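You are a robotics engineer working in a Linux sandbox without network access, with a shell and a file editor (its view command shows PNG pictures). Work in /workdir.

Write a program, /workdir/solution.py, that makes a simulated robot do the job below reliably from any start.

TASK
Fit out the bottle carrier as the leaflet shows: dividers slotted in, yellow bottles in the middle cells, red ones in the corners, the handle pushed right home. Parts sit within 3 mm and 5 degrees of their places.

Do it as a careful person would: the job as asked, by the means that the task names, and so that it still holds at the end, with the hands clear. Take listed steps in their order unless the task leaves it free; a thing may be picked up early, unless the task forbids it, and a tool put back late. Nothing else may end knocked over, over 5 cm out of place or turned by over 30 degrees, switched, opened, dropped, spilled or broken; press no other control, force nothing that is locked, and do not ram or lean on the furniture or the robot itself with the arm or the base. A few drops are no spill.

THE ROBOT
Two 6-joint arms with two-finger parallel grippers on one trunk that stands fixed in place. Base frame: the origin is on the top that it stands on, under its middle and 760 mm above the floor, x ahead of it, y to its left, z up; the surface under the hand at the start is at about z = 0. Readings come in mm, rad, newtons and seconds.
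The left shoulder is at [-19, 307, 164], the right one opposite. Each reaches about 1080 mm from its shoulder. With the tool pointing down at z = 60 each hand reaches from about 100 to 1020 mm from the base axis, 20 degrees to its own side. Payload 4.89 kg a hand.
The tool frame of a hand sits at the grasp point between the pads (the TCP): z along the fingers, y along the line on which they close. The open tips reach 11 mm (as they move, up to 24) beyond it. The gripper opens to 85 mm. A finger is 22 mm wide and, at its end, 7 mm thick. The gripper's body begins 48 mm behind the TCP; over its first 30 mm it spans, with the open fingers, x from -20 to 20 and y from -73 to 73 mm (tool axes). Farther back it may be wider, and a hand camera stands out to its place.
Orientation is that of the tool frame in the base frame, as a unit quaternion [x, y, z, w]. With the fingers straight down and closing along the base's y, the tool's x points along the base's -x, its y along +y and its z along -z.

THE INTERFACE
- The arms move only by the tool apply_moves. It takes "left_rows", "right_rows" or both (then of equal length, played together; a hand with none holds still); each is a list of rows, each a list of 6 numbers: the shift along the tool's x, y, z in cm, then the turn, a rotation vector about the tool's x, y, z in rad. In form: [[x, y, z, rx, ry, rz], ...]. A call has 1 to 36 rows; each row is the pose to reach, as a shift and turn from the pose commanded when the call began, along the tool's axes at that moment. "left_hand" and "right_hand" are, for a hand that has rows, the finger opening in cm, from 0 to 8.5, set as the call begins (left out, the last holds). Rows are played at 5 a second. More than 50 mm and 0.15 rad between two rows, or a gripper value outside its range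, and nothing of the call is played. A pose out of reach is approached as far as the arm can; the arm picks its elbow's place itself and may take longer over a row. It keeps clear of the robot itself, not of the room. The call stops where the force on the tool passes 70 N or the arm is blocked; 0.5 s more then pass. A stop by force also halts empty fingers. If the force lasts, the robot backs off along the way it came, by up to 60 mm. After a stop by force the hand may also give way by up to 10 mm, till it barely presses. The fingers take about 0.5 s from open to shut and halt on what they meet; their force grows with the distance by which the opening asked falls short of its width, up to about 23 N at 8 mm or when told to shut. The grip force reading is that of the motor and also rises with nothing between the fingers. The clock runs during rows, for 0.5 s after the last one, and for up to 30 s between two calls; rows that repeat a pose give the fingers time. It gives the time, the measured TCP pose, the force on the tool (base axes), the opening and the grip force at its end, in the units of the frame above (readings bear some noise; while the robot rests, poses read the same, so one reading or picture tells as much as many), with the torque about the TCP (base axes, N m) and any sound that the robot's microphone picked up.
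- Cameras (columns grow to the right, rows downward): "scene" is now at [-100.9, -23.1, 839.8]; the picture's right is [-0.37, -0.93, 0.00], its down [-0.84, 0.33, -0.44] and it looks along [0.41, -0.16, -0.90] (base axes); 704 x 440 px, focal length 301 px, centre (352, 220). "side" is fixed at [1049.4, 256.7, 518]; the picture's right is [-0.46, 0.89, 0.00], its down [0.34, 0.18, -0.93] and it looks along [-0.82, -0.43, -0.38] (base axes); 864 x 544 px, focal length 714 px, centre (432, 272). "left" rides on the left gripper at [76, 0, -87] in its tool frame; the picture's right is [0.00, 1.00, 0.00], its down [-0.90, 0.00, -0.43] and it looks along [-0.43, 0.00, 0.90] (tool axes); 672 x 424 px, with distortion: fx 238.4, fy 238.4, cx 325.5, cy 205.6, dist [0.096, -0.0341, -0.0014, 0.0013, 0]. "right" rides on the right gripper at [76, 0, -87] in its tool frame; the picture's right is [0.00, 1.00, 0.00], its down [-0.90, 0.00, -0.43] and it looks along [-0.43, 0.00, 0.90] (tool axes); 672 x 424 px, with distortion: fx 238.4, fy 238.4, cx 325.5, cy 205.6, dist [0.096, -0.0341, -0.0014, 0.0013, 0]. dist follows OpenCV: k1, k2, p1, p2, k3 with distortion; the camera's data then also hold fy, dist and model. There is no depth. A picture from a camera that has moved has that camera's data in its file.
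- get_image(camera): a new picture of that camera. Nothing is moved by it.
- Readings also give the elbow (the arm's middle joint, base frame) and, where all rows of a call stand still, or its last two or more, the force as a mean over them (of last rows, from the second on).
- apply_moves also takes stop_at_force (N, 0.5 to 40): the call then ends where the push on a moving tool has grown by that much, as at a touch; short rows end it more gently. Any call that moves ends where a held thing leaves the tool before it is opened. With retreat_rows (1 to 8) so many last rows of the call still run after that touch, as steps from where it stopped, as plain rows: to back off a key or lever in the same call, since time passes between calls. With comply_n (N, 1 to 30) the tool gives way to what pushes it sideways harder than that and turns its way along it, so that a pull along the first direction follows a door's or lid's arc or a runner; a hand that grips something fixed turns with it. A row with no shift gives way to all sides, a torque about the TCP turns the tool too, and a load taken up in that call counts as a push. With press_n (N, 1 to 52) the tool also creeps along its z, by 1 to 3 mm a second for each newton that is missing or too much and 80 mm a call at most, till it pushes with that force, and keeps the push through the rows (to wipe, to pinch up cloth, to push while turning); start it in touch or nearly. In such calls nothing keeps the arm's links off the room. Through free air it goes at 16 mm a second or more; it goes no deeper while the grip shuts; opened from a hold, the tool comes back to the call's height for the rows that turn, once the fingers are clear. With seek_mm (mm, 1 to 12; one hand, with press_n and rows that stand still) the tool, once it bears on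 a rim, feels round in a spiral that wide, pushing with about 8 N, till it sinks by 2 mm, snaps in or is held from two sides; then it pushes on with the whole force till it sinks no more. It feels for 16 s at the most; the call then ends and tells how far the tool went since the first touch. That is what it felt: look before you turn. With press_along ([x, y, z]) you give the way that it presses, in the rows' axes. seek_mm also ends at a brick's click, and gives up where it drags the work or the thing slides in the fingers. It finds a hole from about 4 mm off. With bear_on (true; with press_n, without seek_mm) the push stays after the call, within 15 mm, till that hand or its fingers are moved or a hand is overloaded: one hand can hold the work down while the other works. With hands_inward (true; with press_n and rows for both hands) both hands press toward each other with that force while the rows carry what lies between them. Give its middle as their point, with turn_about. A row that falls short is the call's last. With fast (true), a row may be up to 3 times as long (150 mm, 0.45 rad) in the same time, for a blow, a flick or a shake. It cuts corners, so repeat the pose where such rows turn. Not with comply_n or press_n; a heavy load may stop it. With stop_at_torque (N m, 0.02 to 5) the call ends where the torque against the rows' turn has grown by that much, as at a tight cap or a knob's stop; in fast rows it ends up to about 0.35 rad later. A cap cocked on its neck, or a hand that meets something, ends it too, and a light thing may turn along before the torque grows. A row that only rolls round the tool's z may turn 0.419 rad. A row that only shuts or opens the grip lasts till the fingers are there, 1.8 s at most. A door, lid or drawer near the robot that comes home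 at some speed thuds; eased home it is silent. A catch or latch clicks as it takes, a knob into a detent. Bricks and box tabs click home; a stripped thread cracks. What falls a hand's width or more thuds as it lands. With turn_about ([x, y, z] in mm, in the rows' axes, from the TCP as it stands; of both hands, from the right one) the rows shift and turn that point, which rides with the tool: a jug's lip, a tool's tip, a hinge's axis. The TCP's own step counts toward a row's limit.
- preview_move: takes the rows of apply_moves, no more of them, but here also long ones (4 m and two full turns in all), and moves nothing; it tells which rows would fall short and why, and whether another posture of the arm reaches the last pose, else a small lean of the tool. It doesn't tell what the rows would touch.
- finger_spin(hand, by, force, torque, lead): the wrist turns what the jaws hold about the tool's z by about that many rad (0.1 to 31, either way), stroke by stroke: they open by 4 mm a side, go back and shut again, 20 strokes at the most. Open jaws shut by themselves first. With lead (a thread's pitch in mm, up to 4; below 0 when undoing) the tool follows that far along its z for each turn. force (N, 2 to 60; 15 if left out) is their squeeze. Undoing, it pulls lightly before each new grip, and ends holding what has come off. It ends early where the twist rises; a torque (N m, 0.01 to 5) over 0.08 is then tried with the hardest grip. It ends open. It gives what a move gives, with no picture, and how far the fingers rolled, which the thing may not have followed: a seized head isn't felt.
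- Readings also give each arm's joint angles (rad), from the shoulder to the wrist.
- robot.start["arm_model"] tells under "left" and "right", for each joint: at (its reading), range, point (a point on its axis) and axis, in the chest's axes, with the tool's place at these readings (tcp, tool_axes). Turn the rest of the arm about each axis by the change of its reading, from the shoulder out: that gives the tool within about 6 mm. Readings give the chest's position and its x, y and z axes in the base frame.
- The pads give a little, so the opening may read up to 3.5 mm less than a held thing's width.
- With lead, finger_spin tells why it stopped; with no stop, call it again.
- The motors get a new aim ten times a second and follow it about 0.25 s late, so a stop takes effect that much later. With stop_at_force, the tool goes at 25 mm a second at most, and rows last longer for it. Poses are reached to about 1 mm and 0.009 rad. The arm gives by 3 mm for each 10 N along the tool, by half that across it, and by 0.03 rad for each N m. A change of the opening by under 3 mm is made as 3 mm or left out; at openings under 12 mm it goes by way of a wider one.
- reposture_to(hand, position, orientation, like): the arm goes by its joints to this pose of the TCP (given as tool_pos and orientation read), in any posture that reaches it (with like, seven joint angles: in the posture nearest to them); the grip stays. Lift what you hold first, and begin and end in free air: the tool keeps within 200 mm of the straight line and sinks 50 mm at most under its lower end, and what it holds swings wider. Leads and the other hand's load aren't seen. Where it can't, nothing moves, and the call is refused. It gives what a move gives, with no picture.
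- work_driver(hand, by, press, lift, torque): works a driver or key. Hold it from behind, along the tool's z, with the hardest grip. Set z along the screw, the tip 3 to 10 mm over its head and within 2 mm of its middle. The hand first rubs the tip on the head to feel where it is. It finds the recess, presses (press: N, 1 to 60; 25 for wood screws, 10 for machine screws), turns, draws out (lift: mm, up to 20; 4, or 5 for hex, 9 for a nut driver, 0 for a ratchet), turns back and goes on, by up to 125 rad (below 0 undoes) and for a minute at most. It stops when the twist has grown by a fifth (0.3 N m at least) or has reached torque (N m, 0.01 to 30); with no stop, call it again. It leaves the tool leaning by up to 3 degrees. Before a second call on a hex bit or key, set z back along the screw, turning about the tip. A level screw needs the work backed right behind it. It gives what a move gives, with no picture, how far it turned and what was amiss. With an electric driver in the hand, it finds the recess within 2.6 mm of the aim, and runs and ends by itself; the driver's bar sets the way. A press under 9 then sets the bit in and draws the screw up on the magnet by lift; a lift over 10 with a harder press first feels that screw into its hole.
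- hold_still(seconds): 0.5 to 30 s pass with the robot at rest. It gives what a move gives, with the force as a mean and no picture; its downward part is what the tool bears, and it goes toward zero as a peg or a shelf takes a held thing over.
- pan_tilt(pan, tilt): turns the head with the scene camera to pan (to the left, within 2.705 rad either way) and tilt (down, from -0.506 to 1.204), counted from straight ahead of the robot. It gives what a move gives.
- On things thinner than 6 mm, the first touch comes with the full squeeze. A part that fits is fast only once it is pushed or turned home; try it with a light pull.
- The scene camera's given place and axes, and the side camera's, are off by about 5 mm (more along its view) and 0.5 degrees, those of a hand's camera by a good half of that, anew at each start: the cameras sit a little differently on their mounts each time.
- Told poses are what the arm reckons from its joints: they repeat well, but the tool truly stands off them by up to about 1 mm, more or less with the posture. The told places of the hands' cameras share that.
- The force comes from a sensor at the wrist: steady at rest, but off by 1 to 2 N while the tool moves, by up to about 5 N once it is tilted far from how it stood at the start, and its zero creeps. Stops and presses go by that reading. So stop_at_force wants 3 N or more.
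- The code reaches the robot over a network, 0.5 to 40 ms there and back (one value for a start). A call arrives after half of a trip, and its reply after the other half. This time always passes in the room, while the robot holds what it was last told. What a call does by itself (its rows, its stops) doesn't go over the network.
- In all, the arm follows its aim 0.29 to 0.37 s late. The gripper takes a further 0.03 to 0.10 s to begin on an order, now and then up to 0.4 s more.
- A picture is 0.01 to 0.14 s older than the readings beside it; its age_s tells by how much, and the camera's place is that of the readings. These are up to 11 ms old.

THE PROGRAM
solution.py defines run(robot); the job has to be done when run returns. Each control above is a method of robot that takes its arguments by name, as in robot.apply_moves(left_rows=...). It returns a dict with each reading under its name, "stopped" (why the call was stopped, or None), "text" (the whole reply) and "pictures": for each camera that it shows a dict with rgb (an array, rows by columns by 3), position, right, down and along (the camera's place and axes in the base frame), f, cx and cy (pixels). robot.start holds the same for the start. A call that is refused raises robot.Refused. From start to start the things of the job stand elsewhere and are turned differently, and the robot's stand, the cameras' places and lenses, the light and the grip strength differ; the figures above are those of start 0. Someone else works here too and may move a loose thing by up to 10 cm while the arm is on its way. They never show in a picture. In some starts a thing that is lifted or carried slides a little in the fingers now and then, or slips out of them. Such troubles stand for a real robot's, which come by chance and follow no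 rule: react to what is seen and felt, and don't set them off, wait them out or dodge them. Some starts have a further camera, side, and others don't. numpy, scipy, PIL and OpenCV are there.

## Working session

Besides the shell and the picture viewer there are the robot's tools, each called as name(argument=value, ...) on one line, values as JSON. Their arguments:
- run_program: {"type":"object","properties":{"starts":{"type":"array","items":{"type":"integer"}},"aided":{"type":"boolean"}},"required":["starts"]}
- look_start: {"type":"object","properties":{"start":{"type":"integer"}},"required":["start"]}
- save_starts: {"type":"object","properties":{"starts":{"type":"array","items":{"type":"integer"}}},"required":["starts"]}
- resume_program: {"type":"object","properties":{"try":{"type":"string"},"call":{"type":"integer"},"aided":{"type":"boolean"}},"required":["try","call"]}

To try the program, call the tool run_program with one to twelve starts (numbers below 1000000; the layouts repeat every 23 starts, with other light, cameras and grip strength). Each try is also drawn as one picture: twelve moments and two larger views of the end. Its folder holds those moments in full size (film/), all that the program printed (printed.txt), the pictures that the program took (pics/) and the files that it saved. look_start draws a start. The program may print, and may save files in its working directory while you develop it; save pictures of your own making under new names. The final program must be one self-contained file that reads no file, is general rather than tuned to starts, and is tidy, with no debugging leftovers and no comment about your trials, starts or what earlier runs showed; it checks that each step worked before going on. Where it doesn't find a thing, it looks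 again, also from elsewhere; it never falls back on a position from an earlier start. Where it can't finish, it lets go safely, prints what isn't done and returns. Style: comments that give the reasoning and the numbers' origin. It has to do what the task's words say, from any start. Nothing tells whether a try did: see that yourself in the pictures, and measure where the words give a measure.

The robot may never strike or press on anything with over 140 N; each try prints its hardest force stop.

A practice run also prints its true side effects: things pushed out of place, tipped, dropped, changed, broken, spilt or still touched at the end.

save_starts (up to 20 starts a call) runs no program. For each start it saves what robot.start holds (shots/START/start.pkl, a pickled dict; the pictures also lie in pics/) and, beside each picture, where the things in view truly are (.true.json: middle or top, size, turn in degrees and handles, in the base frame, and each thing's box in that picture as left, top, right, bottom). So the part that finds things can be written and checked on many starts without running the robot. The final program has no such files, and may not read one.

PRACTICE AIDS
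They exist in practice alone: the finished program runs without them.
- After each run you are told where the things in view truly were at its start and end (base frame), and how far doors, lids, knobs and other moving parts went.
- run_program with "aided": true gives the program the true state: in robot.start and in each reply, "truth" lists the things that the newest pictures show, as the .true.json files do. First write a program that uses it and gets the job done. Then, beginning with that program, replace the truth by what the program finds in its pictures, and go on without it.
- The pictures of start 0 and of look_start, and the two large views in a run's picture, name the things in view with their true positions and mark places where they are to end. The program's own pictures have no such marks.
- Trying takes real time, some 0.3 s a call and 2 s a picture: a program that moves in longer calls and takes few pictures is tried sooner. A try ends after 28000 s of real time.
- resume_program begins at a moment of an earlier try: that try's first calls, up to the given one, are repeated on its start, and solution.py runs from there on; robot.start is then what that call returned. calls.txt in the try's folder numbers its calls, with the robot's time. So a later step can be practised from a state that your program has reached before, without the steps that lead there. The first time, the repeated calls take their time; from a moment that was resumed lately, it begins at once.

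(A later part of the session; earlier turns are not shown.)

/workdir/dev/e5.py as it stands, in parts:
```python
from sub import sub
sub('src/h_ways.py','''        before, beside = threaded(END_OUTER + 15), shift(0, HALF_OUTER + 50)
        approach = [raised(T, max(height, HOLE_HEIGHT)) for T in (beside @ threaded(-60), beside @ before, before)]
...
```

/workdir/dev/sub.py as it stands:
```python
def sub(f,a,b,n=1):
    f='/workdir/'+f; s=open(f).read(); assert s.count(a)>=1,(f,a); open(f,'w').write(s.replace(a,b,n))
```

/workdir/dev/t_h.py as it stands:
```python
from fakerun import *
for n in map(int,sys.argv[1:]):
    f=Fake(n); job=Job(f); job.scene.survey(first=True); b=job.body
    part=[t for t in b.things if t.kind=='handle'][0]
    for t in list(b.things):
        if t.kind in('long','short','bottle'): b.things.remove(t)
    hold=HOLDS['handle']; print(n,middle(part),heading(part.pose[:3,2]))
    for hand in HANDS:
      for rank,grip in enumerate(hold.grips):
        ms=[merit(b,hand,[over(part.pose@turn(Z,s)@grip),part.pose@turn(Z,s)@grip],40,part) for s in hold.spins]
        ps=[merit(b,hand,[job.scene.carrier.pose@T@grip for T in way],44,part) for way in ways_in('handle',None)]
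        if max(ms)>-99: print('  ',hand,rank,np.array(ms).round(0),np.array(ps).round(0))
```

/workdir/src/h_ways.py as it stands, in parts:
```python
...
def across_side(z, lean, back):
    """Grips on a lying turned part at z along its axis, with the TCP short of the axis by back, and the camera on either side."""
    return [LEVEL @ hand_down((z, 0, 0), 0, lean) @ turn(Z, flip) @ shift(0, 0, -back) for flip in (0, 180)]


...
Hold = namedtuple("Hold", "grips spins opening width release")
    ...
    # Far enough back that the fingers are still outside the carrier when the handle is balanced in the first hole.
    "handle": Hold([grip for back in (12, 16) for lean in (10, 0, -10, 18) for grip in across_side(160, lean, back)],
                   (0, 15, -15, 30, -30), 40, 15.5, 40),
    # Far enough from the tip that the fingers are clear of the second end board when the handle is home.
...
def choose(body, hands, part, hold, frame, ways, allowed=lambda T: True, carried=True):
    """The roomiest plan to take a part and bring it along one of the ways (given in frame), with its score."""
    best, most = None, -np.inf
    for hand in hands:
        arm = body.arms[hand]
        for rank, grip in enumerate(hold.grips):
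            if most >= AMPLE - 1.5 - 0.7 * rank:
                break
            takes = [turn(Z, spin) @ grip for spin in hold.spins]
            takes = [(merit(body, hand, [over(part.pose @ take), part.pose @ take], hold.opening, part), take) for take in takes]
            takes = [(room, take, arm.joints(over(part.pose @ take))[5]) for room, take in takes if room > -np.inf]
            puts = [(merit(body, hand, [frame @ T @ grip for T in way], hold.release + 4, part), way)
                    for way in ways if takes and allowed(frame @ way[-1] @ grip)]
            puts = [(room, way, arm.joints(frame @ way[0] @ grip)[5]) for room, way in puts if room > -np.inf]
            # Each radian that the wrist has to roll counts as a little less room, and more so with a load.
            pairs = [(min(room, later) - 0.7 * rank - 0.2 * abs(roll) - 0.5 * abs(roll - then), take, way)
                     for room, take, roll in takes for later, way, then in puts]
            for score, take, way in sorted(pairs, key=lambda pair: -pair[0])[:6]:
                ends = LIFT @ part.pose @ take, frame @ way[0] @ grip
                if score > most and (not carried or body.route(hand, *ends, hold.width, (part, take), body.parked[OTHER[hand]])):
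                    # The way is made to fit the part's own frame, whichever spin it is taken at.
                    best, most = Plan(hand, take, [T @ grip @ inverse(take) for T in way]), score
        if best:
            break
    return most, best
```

```bash
cd /workdir/dev; cat > e6.py <<'EOF'
from sub import sub
sub('src/h_ways.py','''Hold([grip for back in (12, 16) for lean in (10, 0, -10, 18) for grip in across_side(160, lean, back)],
                   (0, 15, -15, 30, -30), 40, 15.5, 40),''','''Hold([grip for lean in (10, 0, -10, 18) for back in (13, 17) for grip in across_side(160, lean, back)],
                   (0, 8, -8, 16, -16, 26, -26), 36, 15.5, 40),''')
sub('src/h_ways.py','0.7 * rank','0.4 * rank',2)
EOF
python e6.py; sed -i 's/grip\],40,part/grip],36,part/' t_h.py; python t_h.py 21 0 8 1 | grep -v right
```

```text
21 [149. 138.  31.] -80.0
   left 0 [  7. -inf   3. -inf -inf -inf -inf] [-inf -inf -inf -inf -inf -inf -inf]
   left 2 [ 11. -inf   7. -inf   3. -inf -inf] [-inf -inf -inf -inf -inf -inf -inf]
   left 4 [  8. -inf   4. -inf   1. -inf -inf] [  7. -inf  11. -inf -inf -inf -inf]
   left 5 [  8. -inf   4. -inf   1. -inf -inf] [  7. -inf  11. -inf -inf -inf -inf]
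   left 6 [  9. -inf   8. -inf   5. -inf   0.] [  6. -inf  11. -inf -inf -inf -inf]
   left 7 [  9. -inf   8. -inf   5. -inf   0.] [  6. -inf  11. -inf -inf -inf -inf]
   left 8 [-inf -inf   3. -inf -inf -inf -inf] [  8. -inf   9. -inf   8. -inf   7.]
   left 9 [-inf -inf   3. -inf -inf -inf -inf] [  8. -inf   9. -inf   8. -inf   7.]
   left 10 [-inf -inf   7. -inf   3. -inf -inf] [ 10. -inf   9. -inf   8. -inf   7.]
   left 11 [-inf -inf   7. -inf   3. -inf -inf] [ 10. -inf   9. -inf   8. -inf   7.]
   left 12 [  6. -inf   2. -inf -inf -inf -inf] [-inf -inf -inf -inf -inf -inf -inf]
   left 14 [ 10. -inf   6. -inf   2. -inf -inf] [-inf -inf -inf -inf -inf -inf -inf]
0 [166. 163.  31.] -90.00000000000001
   left 0 [  7.   3.   3. -inf -inf -inf -inf] [-inf -inf -inf -inf -inf -inf -inf]
   left 1 [  7.   3.   3. -inf -inf -inf -inf] [-inf -inf -inf -inf -inf -inf -inf]
   left 2 [ 11.   7.   7. -inf   3. -inf -inf] [-inf -inf -inf -inf -inf -inf -inf]
   left 3 [ 11.   7.   7. -inf   3. -inf -inf] [-inf -inf -inf -inf -inf -inf -inf]
   left 4 [  4. -inf   4. -inf   1. -inf -inf] [  6. -inf  11. -inf -inf -inf -inf]
   left 5 [  4. -inf   4. -inf   1. -inf -inf] [  6. -inf  11. -inf -inf -inf -inf]
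   left 6 [  4. -inf   8. -inf   5. -inf   0.] [  6. -inf  11. -inf -inf -inf -inf]
   left 7 [  4. -inf   8. -inf   5. -inf   0.] [  6. -inf  11. -inf -inf -inf -inf]
   left 8 [-inf -inf   3. -inf -inf -inf -inf] [  9. -inf   9. -inf   8. -inf   7.]
   left 9 [-inf -inf   3. -inf -inf -inf -inf] [  9. -inf   9. -inf   8. -inf   7.]
   left 10 [-inf -inf   7. -inf   3. -inf -inf] [ 10. -inf   9. -inf   8. -inf   7.]
   left 11 [-inf -inf   7. -inf   3. -inf -inf] [ 10. -inf   9. -inf   8. -inf   7.]
   left 12 [  6.   2.   2. -inf -inf -inf -inf] [-inf -inf -inf -inf -inf -inf -inf]
   left 13 [-inf   1. -inf -inf -inf -inf -inf] [-inf -inf -inf -inf -inf -inf -inf]
   left 14 [ 10.   6.   6.   2.   2. -inf -inf] [-inf -inf -inf -inf -inf -inf -inf]
   left 15 [-inf   1. -inf   2. -inf -inf -inf] [-inf -inf -inf -inf -inf -inf -inf]
8 [164. 270.  31.] -91.0
   left 0 [-inf -inf   3. -inf -inf -inf -inf] [ 11.   6.  10. -inf  10. -inf   9.]
   left 1 [-inf -inf   3. -inf -inf -inf -inf] [ 11.   6.  10. -inf  10. -inf   9.]
   left 2 [-inf -inf   7. -inf   3. -inf -inf] [ 12.   8.  11. -inf  10. -inf   9.]
   left 3 [-inf -inf   7. -inf   3. -inf -inf] [ 12.   8.  11. -inf  10. -inf   9.]
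   left 4 [-inf -inf   4. -inf   1. -inf -inf] [ 12.   7.  11. -inf  10. -inf   9.]
   left 5 [-inf -inf   4. -inf   1. -inf -inf] [ 12.   7.  11. -inf  10. -inf   9.]
   left 6 [-inf -inf   8. -inf   5. -inf   0.] [ 12.   9.  11. -inf  10. -inf   9.]
   left 7 [-inf -inf   8. -inf   5. -inf   0.] [ 12.   9.  11. -inf  10. -inf   9.]
   left 12 [-inf -inf   2. -inf -inf -inf -inf] [ 11.   5.  10. -inf   9. -inf -inf]
   left 13 [-inf -inf   2. -inf -inf -inf -inf] [ 11.   5.  10. -inf   9. -inf -inf]
   left 14 [-inf -inf   6. -inf   2. -inf -inf] [ 12.   7.  11. -inf  10. -inf -inf]
   left 15 [-inf -inf   4. -inf   2. -inf -inf] [ 12.   7.  11. -inf  10. -inf -inf]
1 [149. 212.  31.] -87.0
   left 0 [-inf -inf   3. -inf -inf -inf -inf] [  8. -inf  10. -inf -inf -inf -inf]
   left 1 [-inf -inf   3. -inf -inf -inf -inf] [  8. -inf  10. -inf -inf -inf -inf]
   left 2 [-inf -inf   7. -inf   3. -inf -inf] [  8. -inf  11. -inf -inf -inf -inf]
   left 3 [-inf -inf   7. -inf   3. -inf -inf] [  8. -inf  11. -inf -inf -inf -inf]
   left 4 [-inf -inf   4. -inf   1. -inf -inf] [ 12.   7.  11. -inf  10. -inf   9.]
   left 5 [-inf -inf   4. -inf   1. -inf -inf] [ 12.   7.  11. -inf  10. -inf   9.]
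   left 6 [-inf -inf   8. -inf   5. -inf   0.] [ 12.   8.  11. -inf  10. -inf   9.]
   left 7 [-inf -inf   8. -inf   5. -inf   0.] [ 12.   8.  11. -inf  10. -inf   9.]
   left 8 [-inf -inf   3. -inf -inf -inf -inf] [ 10.   6.   9. -inf   8. -inf   7.]
   left 9 [-inf -inf   3. -inf -inf -inf -inf] [ 10.   6.   9. -inf   8. -inf   7.]
   left 10 [-inf -inf   7. -inf   3. -inf -inf] [ 10.   8.   9. -inf   8. -inf   7.]
   left 11 [-inf -inf   7. -inf   3. -inf -inf] [ 10.   8.   9. -inf   8. -inf   7.]
   left 12 [  6. -inf   2. -inf -inf -inf -inf] [-inf -inf -inf -inf -inf -inf -inf]
   left 14 [ 10. -inf   6. -inf   2. -inf -inf] [-inf -inf -inf -inf -inf -inf -inf]
```

```bash
cd /workdir/dev; (python v3.py m2.png 0 1 2 3 4 5 6 7 8 9 10 11 > /tmp/va.txt 2>&1 &); python v3.py m.png 12 13 14 15 16 17 18 19 20 21 22 > /tmp/vb.txt; sleep 15; cat /tmp/va.txt /tmp/vb.txt | sed 's/The carrier is fitted out. |/OK/; s/calls [0-9]* //'
```

```text
0 t 558 cpu 9 lL8/15 z54 sL5/25 sL6/25 z54 sL6/25 z54 bR11/20 z54 bR12/0 z187 bR12/0 z54 bR12/0 z54 bR10/20 z54 bR10/10 z54 hL6/8 z186 hL12/0 OK 
1 t 557 cpu 9 lL7/15 z54 sL6/25 sL5/25 z54 sL6/25 z54 bR11/10 z54 bR12/0 z247 bR12/0 z54 bR12/0 z54 bR9/20 z54 bR11/10 z54 hL6/13 z186 hL12/0 OK 
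2 t 557 cpu 9 lL8/15 z54 sL6/25 sL5/25 z54 sL6/25 z54 bR11/20 z54 bR12/0 z187 bR12/0 z54 bR12/0 z54 bR9/20 z54 bR10/20 z54 hL6/8 z186 hL12/0 OK 
3 t 557 cpu 9 lL8/15 z54 sL6/25 sL5/25 z54 sL6/25 z54 bR10/20 z54 bR12/0 z247 bR12/0 z54 bR12/0 z54 bR9/20 z54 bR10/20 z54 hL6/8 z186 hL12/0 OK 
4 t 561 cpu 11 lL8/15 z54 sL6/25 sL5/25 z54 sL6/25 z54 bR10/30 z54 bR11/10 z354 bR12/0 z54 bR12/0 z54 bR9/20 z54 bR10/20 z54 hL7/0 z186 hL12/0 OK 
5 t 558 cpu 9 lL8/15 z55 sL6/25 sL5/25 z54 sL6/25 z54 bL9/30 z54 bR11/0 z137 bR12/0 z54 bR12/0 z54 bR9/20 z54 bR10/20 z54 hL6/8 z186 hL12/0 OK 
6 t 604 cpu 10 lL8/15 z54 sL5/25 sL6/25 z54 sL6/25 z54 bR10/20 z247 bR12/0 z54 bR12/0 z54 bR11/20 z54 bR11/10 z54 bR7/32 z232 bR12/0 z32 hL6/8 z186 hL12/0 OK 
7 t 555 cpu 9 lL8/15 z54 sL5/25 sL6/25 z54 sL6/25 z54 bR11/20 z54 bR12/0 z247 bR12/0 z54 bR12/0 z54 bR9/20 z54 bR10/20 z54 hL6/0 z186 hL12/0 OK 
8 t 552 cpu 9 lL7/15 z54 sL5/25 sL6/25 z54 sL5/25 z54 bR12/0 z54 bR12/0 z243 bR12/0 z54 bR12/0 z54 bR12/0 z54 bR8/30 z54 hL6/13 z184 hL12/0 OK 
9 t 550 cpu 8 lL7/15 z54 sL5/25 sL6/25 z54 sL6/25 z54 bR12/0 z54 bR12/0 z187 bR12/0 z54 bR12/0 z54 bR10/10 z54 bR12/0 z54 hL9/10 z58 hL12/0 OK 
10 t 558 cpu 9 lL8/15 z54 sL6/25 sL5/25 z54 sL6/25 z54 bR11/20 z54 bR12/0 z187 bR12/0 z54 bR12/0 z54 bR9/20 z54 bR10/20 z54 hL6/8 z186 hL12/0 OK 
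11 t 551 cpu 8 lL7/15 z54 sL6/25 sL5/25 z54 sL6/25 z54 bR12/0 z54 bR12/0 z187 bR12/0 z54 bR12/0 z54 bR12/0 z54 bR10/20 z54 hL9/0 z186 hL12/0 OK 
12 t 552 cpu 9 lL7/15 z54 sL5/25 sL6/25 z54 sL5/25 z54 bR12/0 z54 bR12/0 z187 bR12/0 z54 bR12/0 z54 bR10/10 z54 bR12/0 z54 hL7/0 z58 hL12/0 OK 
13 t 555 cpu 9 lL8/15 z54 sL5/25 sL6/25 z54 sL6/25 z54 bR11/20 z54 bR12/0 z187 bR12/0 z54 bR12/0 z54 bR9/20 z54 bR10/20 z54 hL6/8 z186 hL12/0 OK 
14 t 554 cpu 8 lL7/15 z54 sL5/25 sL6/25 z54 sL6/25 z54 bR12/0 z54 bR12/0 z187 bR12/0 z54 bR12/0 z54 bR12/0 z54 bR9/20 z54 hL6/13 z270 hL12/0 OK 
15 t 599 cpu 12 lL7/15 z93 sL5/25 sL6/25 z93 sL6/25 z54 bR12/10 z113 bR12/0 z229 bR12/0 z113 bR10/20 z113 bR12/0 z54 bR5/40 z235 bR12/0 z46 hL7/10 z186 hL12/0 OK 
16 t 549 cpu 9 lL8/15 z55 sL6/25 sL5/25 z54 sL6/25 z54 bR12/10 z54 bR12/0 z187 bR12/0 z54 bR12/0 z54 bR12/0 z54 bR10/20 z54 hL8/10 z186 hL12/0 OK 
17 t 564 cpu 9 lL7/15 z54 sL5/25 sL6/25 z54 sL5/25 z54 bR11/20 z54 bR12/0 z247 bR12/0 z54 bR12/0 z54 bR9/20 z54 bR10/20 z54 hL5/8 z270 hL12/0 OK 
18 t 549 cpu 10 lL7/15 z54 sL5/25 sL6/25 z54 sL6/25 z54 bR12/0 z54 bR12/0 z243 bR12/0 z54 bR12/0 z54 bR9/20 z54 bR12/0 z54 hL9/0 z186 hL12/0 OK 
19 t 562 cpu 11 lL7/15 z54 sL5/25 sL6/25 z54 sL6/25 z54 bR12/0 z54 bR12/0 z187 bR12/0 z54 bR12/0 z54 bR12/0 z54 bR10/20 z54 hL9/0 z375 hL12/0 OK 
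20 t 569 cpu 10 lL8/15 z54 sL5/25 sL6/25 z54 sL6/25 z54 bR10/20 z54 bR12/0 z368 bR12/0 z54 bR12/0 z54 bR9/20 z54 bR10/20 z54 hL6/8 z270 hL12/0 OK 
21 t 560 cpu 9 lL8/15 z54 sL5/25 sL6/25 z54 sL6/25 z54 bR10/20 z54 bR12/0 z247 bR12/0 z54 bR12/0 z54 bR9/20 z54 bR10/20 z54 hL7/0 z186 hL12/0 OK 
22 t 555 cpu 9 lL8/15 z54 sL6/25 sL6/25 z54 sL6/25 z54 bR11/20 z54 bR12/0 z187 bR12/0 z54 bR12/0 z54 bR9/20 z54 bR10/20 z54 hL8/0 z186 hL12/0 OK 
```

```bash
cd /workdir; ls; ls src dev runs; wc -l src/*.py
```

```text
dev
pics
runs
shots
solution.py
src
src_v1
start0
dev:
base0.py
brief.sh
build.py
dbg.py
e1.py
e2.py
e3.py
e4.py
e5.py
e6.py
exp1.py
exp2.py
exp3.py
fake.py
fakerun.py
geo.py
lib.py
m.png
m2.png
reach.py
resume.py
show.py
state.py
sub.py
survey.py
t_bot.py
t_cal.py
t_cal2.py
t_cal3.py
t_cal4.py
t_dims.py
t_disc.py
t_find.py
t_h.py
t_hand.py
t_head.py
t_lie.py
t_lie2.py
t_mask.py
t_out.py
t_rod.py
t_strip.py
t_thr.py
tail.py
truth.py
v.py
v2.py
v3.py
x_drop.py
x_reach.py
x_short.py

runs:
002_start1
004_start9
005_start9
006_start12
007_start12
008_start12
009_start12
010_start12
011_start12
012_start12
013_start0
013_start2
013_start7
013_start8
014_start0
014_start2
014_start7
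014_start8
015_start0
015_start15
015_start6
015_start8
016_start0
017_start0
018_start0
018_start21
018_start29
018_start3
018_start38
019_start21
019_start24
019_start3
019_start30
019_start31
019_start43
020_start43
021_start43

src:
a_geometry.py
b_parts.py
c_arm.py
d_motion.py
e_vision.py
f_finding.py
g_scene.py
h_ways.py
i_job.py
  121 src/a_geometry.py
   75 src/b_parts.py
  159 src/c_arm.py
  230 src/d_motion.py
  305 src/e_vision.py
  132 src/f_finding.py
  183 src/g_scene.py
  139 src/h_ways.py
  361 src/i_job.py
 1705 total
```

```bash
cd /workdir; cat src/a_geometry.py src/b_parts.py src/c_arm.py
```

```text
from collections import namedtuple
from functools import cached_property, lru_cache, partial
from itertools import combinations_with_replacement, islice

import cv2
import numpy as np
from scipy.spatial import ConvexHull
from scipy.spatial.distance import cdist
from scipy.spatial.transform import Rotation

# ------------------------------------------------------------------ poses
# A pose is a 4 x 4 matrix in mm; angles are in degrees unless they are rotation vectors.

X, Y, Z = np.eye(3)


def unit(v):
    v = np.asarray(v, float)
    return v / np.maximum(np.linalg.norm(v, axis=-1, keepdims=True), 1e-12)


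def cross(a, b):
    return np.array([a[1] * b[2] - a[2] * b[1], a[2] * b[0] - a[0] * b[2], a[0] * b[1] - a[1] * b[0]])


def pose(position=(0, 0, 0), axes=np.eye(3)):
    T = np.eye(4)
    T[:3, :3], T[:3, 3] = axes, position
    return T


def shift(x=0.0, y=0.0, z=0.0):
    return pose((x, y, z))


def rotation(vector):
    return cv2.Rodrigues(np.array(vector, float))[0]


def rotation_vector(R):
    return Rotation.from_matrix(R[:3, :3]).as_rotvec()


def turn(axis, degrees):
    return pose(axes=rotation(unit(axis) * np.radians(degrees)))


def inverse(T):
    return pose(-T[:3, :3].T @ T[:3, 3], T[:3, :3].T)


def place(T, points):
    return np.asarray(points, float) @ T[:3, :3].T + T[:3, 3]


def heading(v):
    return np.degrees(np.arctan2(v[1], v[0]))


def angle_between(a, b):
    return np.degrees(np.arccos(np.clip(unit(a) @ unit(b), -1, 1)))


def gap(A, B):
    """How far apart two poses are: (mm, degrees)."""
    return np.linalg.norm(A[:3, 3] - B[:3, 3]), np.degrees(np.linalg.norm(rotation_vector(A[:3, :3].T @ B[:3, :3])))


def close(A, B, limits):
    return np.all(np.less(gap(A, B), limits))


def hand_down(position, yaw=0.0, lean=0.0, roll=0.0):
    """Fingers down. At yaw 0 they close along y and the camera is on the -x side; lean > 0 lifts the camera."""
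    return pose(position) @ turn(Z, yaw) @ turn(Y, 180 + lean) @ turn(X, roll)


# ------------------------------------------------------------------ shapes


class Solid:
    """A convex body, as its face planes (n . p + d <= 0 inside) and its corners."""

    def __init__(self, corners):
        hull = ConvexHull(corners)
        self.corners = np.asarray(corners, float)[hull.vertices]
        self.planes = np.unique(hull.equations.round(6) + 0.0, axis=0)
        # Planes that only touch its edges and corners make distances nearly exact there, too.
        normals = self.planes[:, :3]
        if len(normals) <= 10:
            sums = np.array([sum(some) for count in (2, 3) for some in combinations_with_replacement(normals, count)])
            normals = np.unique(unit(sums[np.linalg.norm(sums, axis=1) > 0.1]).round(6) + 0.0, axis=0)
        self.bounds = np.c_[normals, -(normals @ self.corners.T).max(1)]
        self.middle = (self.corners.min(0) + self.corners.max(0)) / 2
        self.radius = np.linalg.norm(self.corners - self.middle, axis=1).max()

    def distance(self, points):
        """Never more than the true distance; below zero inside."""
        return (points @ self.bounds[:, :3].T + self.bounds[:, 3]).max(-1)

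    def hides(self, eye, points, skin):
        """Which points lie behind this body, grown by skin, as seen from the eye."""
        rays = points - eye
        start = self.planes[:, :3] @ eye + self.planes[:, 3] - skin
        rate = rays @ self.planes[:, :3].T
        rate[np.abs(rate) < 1e-9] = 1e-9
        crossing = -start / rate
        enter = np.where(rate < 0, crossing, 0).max(1)
        leave = np.where(rate > 0, crossing, 1).min(1)
        return np.maximum(enter, 0) < np.minimum(leave, 1)


def box(xs, ys, zs):
    return Solid([(x, y, z) for x in xs for y in ys for z in zs])


def lathe(profile, sides=12):
    """A convex body of revolution about z from (radius, z) pairs; its flats touch the true surface."""
    a = np.arange(sides) * 2 * np.pi / sides
    return Solid([(r / np.cos(np.pi / sides) * c, r / np.cos(np.pi / sides) * s, z)
                  for r, z in profile for c, s in zip(np.cos(a), np.sin(a))])
# ------------------------------------------------------------------ the parts
# All sizes were measured on the parts themselves. Each part's origin is the middle of its foot, its x runs
# along its length. The handle's origin is its tip, and its z runs towards the knob.

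FLOOR = 8.0             # top of the carrier's bottom
WALL_TOP = 82.0
END_INNER, END_OUTER, END_TOP = 96.0, 106.0, 220.0
HALF_INNER, HALF_OUTER = 63.0, 71.0
END_SHAPE = [(71, 0), (71, 82), (22, 179.5), (22, 212), (14, 220)]  # an end board's half width over its height
HOLE_HEIGHT = 199.0
CELL = 66.0             # 60 mm cell + 6 mm divider
SHEET, CHAMFER = 6.0, 2.0
SLOT_WIDTH, SLOT_DEPTH = 7.0, 38.0
SHEET_SIZE = {"long": (191.0, 75.0), "short": (125.0, 92.0)}
SLOTS = {"long": (-CELL / 2, CELL / 2), "short": (0.0,)}
BOTTLE_RADIUS, BOTTLE_HEIGHT, CAP_RADIUS, CAP_FOOT, LIQUID_TOP = 28.0, 165.0, 15.4, 150.0, 108.0
ROD_RADIUS, ROD_LENGTH, KNOB_RADIUS, HANDLE_LENGTH = 8.0, 223.0, 13.0, 242.0
BOARD_TOP = 14.0        # the two boards on which the parts are laid out
CLIP_TOP = 24.0         # of the clips in which the dividers stand
CRADLE = 31.0           # height of the handle's axis on its board

# Turned shapes as (radius, z) from bottom to top. Above its filling the bottle's glass hardly shows.
FILLING = [(25, 0), (BOTTLE_RADIUS, 3), (BOTTLE_RADIUS, 86), (24, 97), (19.4, LIQUID_TOP)]
CAP = [(CAP_RADIUS, CAP_FOOT), (CAP_RADIUS, BOTTLE_HEIGHT)]
ROD = [(ROD_RADIUS - 3, 0), (ROD_RADIUS, 3), (ROD_RADIUS, ROD_LENGTH)]
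KNOB = [(KNOB_RADIUS, ROD_LENGTH), (KNOB_RADIUS, HANDLE_LENGTH - 3), (KNOB_RADIUS - 3, HANDLE_LENGTH)]
TURNED = {"bottle": (FILLING, CAP), "handle": (ROD, KNOB)}


def carrier_solids():
    solids = [box((-END_INNER, END_INNER), (-HALF_INNER, HALF_INNER), (0, FLOOR))]
    for s in (-1, 1):
        xs = (s * END_INNER, s * END_OUTER)
        solids.append(box((-END_INNER, END_INNER), (s * HALF_INNER, s * HALF_OUTER), (0, WALL_TOP)))
        solids.append(Solid([(x, t * y, z) for x in xs for t in (-1, 1) for y, z in END_SHAPE[:3]]))
        solids.append(Solid([(x, t * y, z) for x in xs for t in (-1, 1) for y, z in END_SHAPE[2:]]))
    return solids


def leaves(kind):
    """A divider's stretches between its slots, each as the (x, z) of its eight corners, anticlockwise from the foot."""
    length, height = SHEET_SIZE[kind]
    cuts = [-length / 2, *(slot + s * SLOT_WIDTH / 2 for slot in SLOTS[kind] for s in (-1, 1)), length / 2]
    return [[(a + CHAMFER, 0), (b - CHAMFER, 0), (b, CHAMFER), (b, height - CHAMFER), (b - CHAMFER, height),
             (a + CHAMFER, height), (a, height - CHAMFER), (a, CHAMFER)] for a, b in zip(cuts[::2], cuts[1::2])]


def sheet_solids(kind):
    height = SHEET_SIZE[kind][1]
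    web = (0, height - SLOT_DEPTH) if kind == "long" else (SLOT_DEPTH, height - CHAMFER)
    return [*(Solid([(x, s * SHEET / 2, z) for x, z in leaf for s in (-1, 1)]) for leaf in leaves(kind)),
            box((SLOTS[kind][0] - SLOT_WIDTH, SLOTS[kind][-1] + SLOT_WIDTH), (-SHEET / 2, SHEET / 2), web)]


SOLIDS = {
    "carrier": carrier_solids(),
    "long": sheet_solids("long"),
    "short": sheet_solids("short"),
    "bottle": [lathe([(28, 0), (28, 90), (24, 108), (14, 136)]), lathe([(16, 136), (16, BOTTLE_HEIGHT)])],
    "handle": [lathe(ROD), lathe(KNOB)],
    # The trunk's foot, the head's mast, and a bound for the left elbow: a wall is 650 mm or more from the robot's middle.
    "fixtures": [box((-130, 80), (-60, 60), (0, 115)),
                 Solid([(x + dx, dy, z) for x, z in ((0, 100), (-110, 900)) for dx in (-25, 25) for dy in (-25, 25)]),
                 box((-800, 1200), (620, 900), (0, 1300))],
}
# What blocks the view: the same bodies, but of turned parts only a core that leaves their own outline free.
OPAQUE = SOLIDS | {kind: [lathe([(0.94 * r, z) for r, z in shape]) for shape in shapes] for kind, shapes in TURNED.items()}
OPAQUE["fixtures"] = SOLIDS["fixtures"][:1]     # not the mast, as the head's camera sits on its top


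class Thing:
    """Something that has been located."""

    def __init__(self, kind, where, colour=None):
        self.kind, self.pose, self.colour = kind, where, colour
# ------------------------------------------------------------------ the arms

HANDS = ("left", "right")
SIDE = {"left": 1, "right": -1}
OTHER = {"left": "right", "right": "left"}


def beads(a, b, radius, spacing):
    """Balls (x, y, z, radius) in a row from a to b."""
    n = max(2, int(np.ceil(np.linalg.norm(np.subtract(b, a)) / spacing)) + 1)
    return np.c_[np.linspace(a, b, n), np.full(n, radius)]


def place_balls(T, balls):
    return np.c_[place(T, balls[:, :3]), balls[:, 3]]


def lowest(balls):
    return (balls[:, 2] - balls[:, 3]).min()


def tip_reach(opening):
    """How far the finger tips reach beyond the TCP: 24 mm shut, 11 mm open."""
    return 24 - 13 * (opening / 85) ** 2.5


def finger_balls(opening):
    """The two finger tips: 22 mm wide, 7 mm thick at the end and 14 mm thick from 6 mm further up."""
    tip, w = tip_reach(opening), opening / 2
    rows = [beads((x, s * (w + 3.5), tip - 3), (x, s * (w + 3.5), tip - 35), 3.5, 6) for s in (-1, 1) for x in (-7.5, 0, 7.5)]
    rows += [beads((0, s * (w + 8), tip - 12), (0, s * (w + 8), tip - 40), 7, 7) for s in (-1, 1)]
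    return np.vstack(rows)


def hand_balls(opening):
    """The gripper behind its finger tips, with the camera on +x and the plug housing on -x."""
    tip, w = tip_reach(opening), opening / 2
    knuckle = np.array([0, 57 + 9 * (opening / 85) ** 0.7, -66 - 22 * opening / 85])
    rows = []
    for s in (-1, 1):
        mirror = np.array([1, s, 1])
        for x in (-7, 7):
            rows.append(beads(mirror * (x, w + 8, tip - 46), mirror * (x, w + 24, tip - 51), 8, 8))
            rows.append(beads(mirror * (1.5 * x, w + 9, tip - 52), mirror * (1.5 * x, 14, -76), 10, 10))
            rows.append(beads(mirror * (x, w + 26, tip - 52), mirror * knuckle + (x, 0, 0), 8, 9))
            rows.append(beads(mirror * (1.8 * x, 4, -62), mirror * (1.8 * x, 14, -62), 9, 10))
        rows.append(beads(mirror * knuckle, mirror * (0, 30, -90), 10, 10))
        rows.append(beads(mirror * (0, 8, -68), mirror * (0, 26, -92), 19, 12))
        rows.append(beads((-46, 6 * s, -95), (-46, 6 * s, -115), 14, 10))
        rows.append(beads((76, 5 * s, -100), (87, 5 * s, -104), 17, 10))
        rows.append(beads((20, 20 * s, -118), (-20, 20 * s, -118), 15, 13))
    rows += [beads((35, 0, -124), (72, 0, -108), 9, 10), beads((0, 0, -135), (0, 0, -200), 39, 16)]
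    return np.vstack(rows)


@lru_cache(maxsize=None)
def gripper_balls(opening):
    return np.vstack([finger_balls(opening), hand_balls(opening)])


def sheet_balls(size):
    return np.vstack([beads((3 - size[0] / 2, 0, z), (size[0] / 2 - 3, 0, z), 3, 9) for z in np.linspace(3, size[1] - 3, 4)])


PART_BALLS = {
    "long": sheet_balls(SHEET_SIZE["long"]),
    "short": sheet_balls(SHEET_SIZE["short"]),
    "bottle": np.vstack([beads((0, 0, 28), (0, 0, 88), 28, 12), beads((0, 0, 120), (0, 0, 150), 16, 10),
                         [(21 * np.cos(a), 21 * np.sin(a), 7, 7) for a in np.arange(12) * np.pi / 6]]),
    "handle": np.vstack([beads((0, 0, 8), (0, 0, ROD_LENGTH), ROD_RADIUS, 10), [(0, 0, 231, KNOB_RADIUS)]]),
}


class Arm:
    """Kinematics of one arm in its usual posture (elbow up, wrist ahead), sized from robot.start["arm_model"]."""

    def __init__(self, hand, model, chest):
        self.side = SIDE[hand]
        points, axes = np.array(model["point"]), np.array(model["axis"])
        self.base = points[0] + chest
        self.range = np.delete(np.array(model["range"]), 2, axis=0)
        across = unit(axes[1])
        self.upper = np.linalg.norm(np.cross(points[3] - points[1], across))
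        self.fore = np.linalg.norm(np.cross(points[4] - points[3], across))
        self.shoulder_out, self.fore_out, self.wrist_out = (abs((points[k] - points[0]) @ across) for k in (1, 4, 5))
        self.wrist = abs((points[6] - points[5]) @ axes[5])
        self.hand = abs((np.array(model["tcp"]) - points[5]) @ axes[6])

    def frame(self, pan):
        """The arm's forward direction and the direction in which its shoulder stands out."""
        h = -self.side * pan
        return np.array([np.cos(h), np.sin(h), 0]), self.side * np.array([np.sin(h), -np.cos(h), 0])

    def joints(self, T, spare=0.4):
        """The six joint angles for this tool pose, or None where it is out of reach or near a joint's end.

        spare scales the margins: plans ask for all of them, so that small corrections later stay within reach."""
        along = T[:3, 2]
        centre = T[:3, 3] - self.hand * along - self.base
        reach = np.hypot(*centre[:2])
        if reach < self.wrist_out + 25 * spare:
            return None
        pan = -self.side * np.arctan2(centre[1], centre[0]) - np.arcsin(self.wrist_out / reach)
        ahead, out = self.frame(pan)
        if abs(along @ out) > 1 - 0.07 * spare:     # up to 20 degrees from the wrist's singular posture
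            return None
        link = unit(-self.side * cross(along, out))
        forward, up = (centre - self.wrist * link) @ ahead, centre[2] - self.wrist * link[2]
        cosine = (forward ** 2 + up ** 2 - self.upper ** 2 - self.fore ** 2) / (2 * self.upper * self.fore)
        if abs(cosine) > 1 - 0.05 * spare:          # up to 18 degrees from a straight or folded elbow
            return None
        elbow = np.arccos(cosine)
        lift = np.arctan2(forward, up) - np.arctan2(self.fore * np.sin(elbow), self.upper + self.fore * cosine)
        pitch = lift + elbow - np.arctan2(link @ ahead, link[2]) + np.pi / 2
        roll = -self.side * np.arctan2(T[:3, 1] @ link, -T[:3, 0] @ link)
        q = np.array([pan, lift, elbow, pitch, np.arccos(along @ out), roll])
        return q if np.all((q > self.range[:, 0] + 0.08 * spare) & (q < self.range[:, 1] - 0.08 * spare)) else None

    def skeleton(self, q):
        """The direction in which the shoulder stands out, the elbow, the forearm's end and the wrist link's direction."""
        ahead, out = self.frame(q[0])
        elbow = self.base + self.upper * (np.sin(q[1]) * ahead + np.cos(q[1]) * Z)
        end = elbow + self.fore * (np.sin(q[1] + q[2]) * ahead + np.cos(q[1] + q[2]) * Z)
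        slope = q[1] + q[2] - q[3] + np.pi / 2
        return out, elbow, end, np.sin(slope) * ahead + np.cos(slope) * Z

    def tool(self, q):
        out, _, end, link = self.skeleton(q)
        along = np.cos(q[4]) * out - self.side * np.sin(q[4]) * cross(out, link)
        y = -self.side * np.sin(q[5]) * link - np.cos(q[5]) * cross(along, link)
        return pose(end + self.wrist_out * out + self.wrist * link + self.hand * along, np.array([cross(y, along), y, along]).T)

    def links(self, q):
        """Balls that cover the arm (radii of a UR5e's housings): foot to elbow, and forearm to wrist."""
        out, elbow, end, link = self.skeleton(q)
        wrist = end + self.wrist_out * out
        inner = [beads(self.base * (1, 1, 0) + 60 * Z, self.base + 15 * Z, 64, 40),
                 beads(self.base, self.base + (self.shoulder_out + 20) * out, 62, 25),
                 beads(self.base + self.shoulder_out * out, elbow + self.shoulder_out * out, 52, 40),
                 beads(elbow + 15 * out, elbow + (self.shoulder_out + 10) * out, 60, 40)]
        outer = [beads(elbow + self.fore_out * out, end + self.fore_out * out, 42, 35),
                 beads(end - 15 * out, wrist, 43, 30), beads(wrist - 15 * link, wrist + self.wrist * link, 43, 30)]
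        return np.vstack(inner), np.vstack(outer)


def clearance(balls, things, beyond=60.0):
    """The least distance from the balls to the things; beyond where all are farther."""
    least = beyond
    for thing in things:
        local = (balls[:, :3] - thing.pose[:3, 3]) @ thing.pose[:3, :3]
        for solid in SOLIDS[thing.kind]:
            near = np.linalg.norm(local - solid.middle, axis=1) - balls[:, 3] - solid.radius < least
            if near.any():
                least = min(least, (solid.distance(local[near]) - balls[near, 3]).min())
    return least


def ball_gap(a, b):
    return (cdist(a[:, :3], b[:, :3]) - a[:, None, 3] - b[None, :, 3]).min()
```

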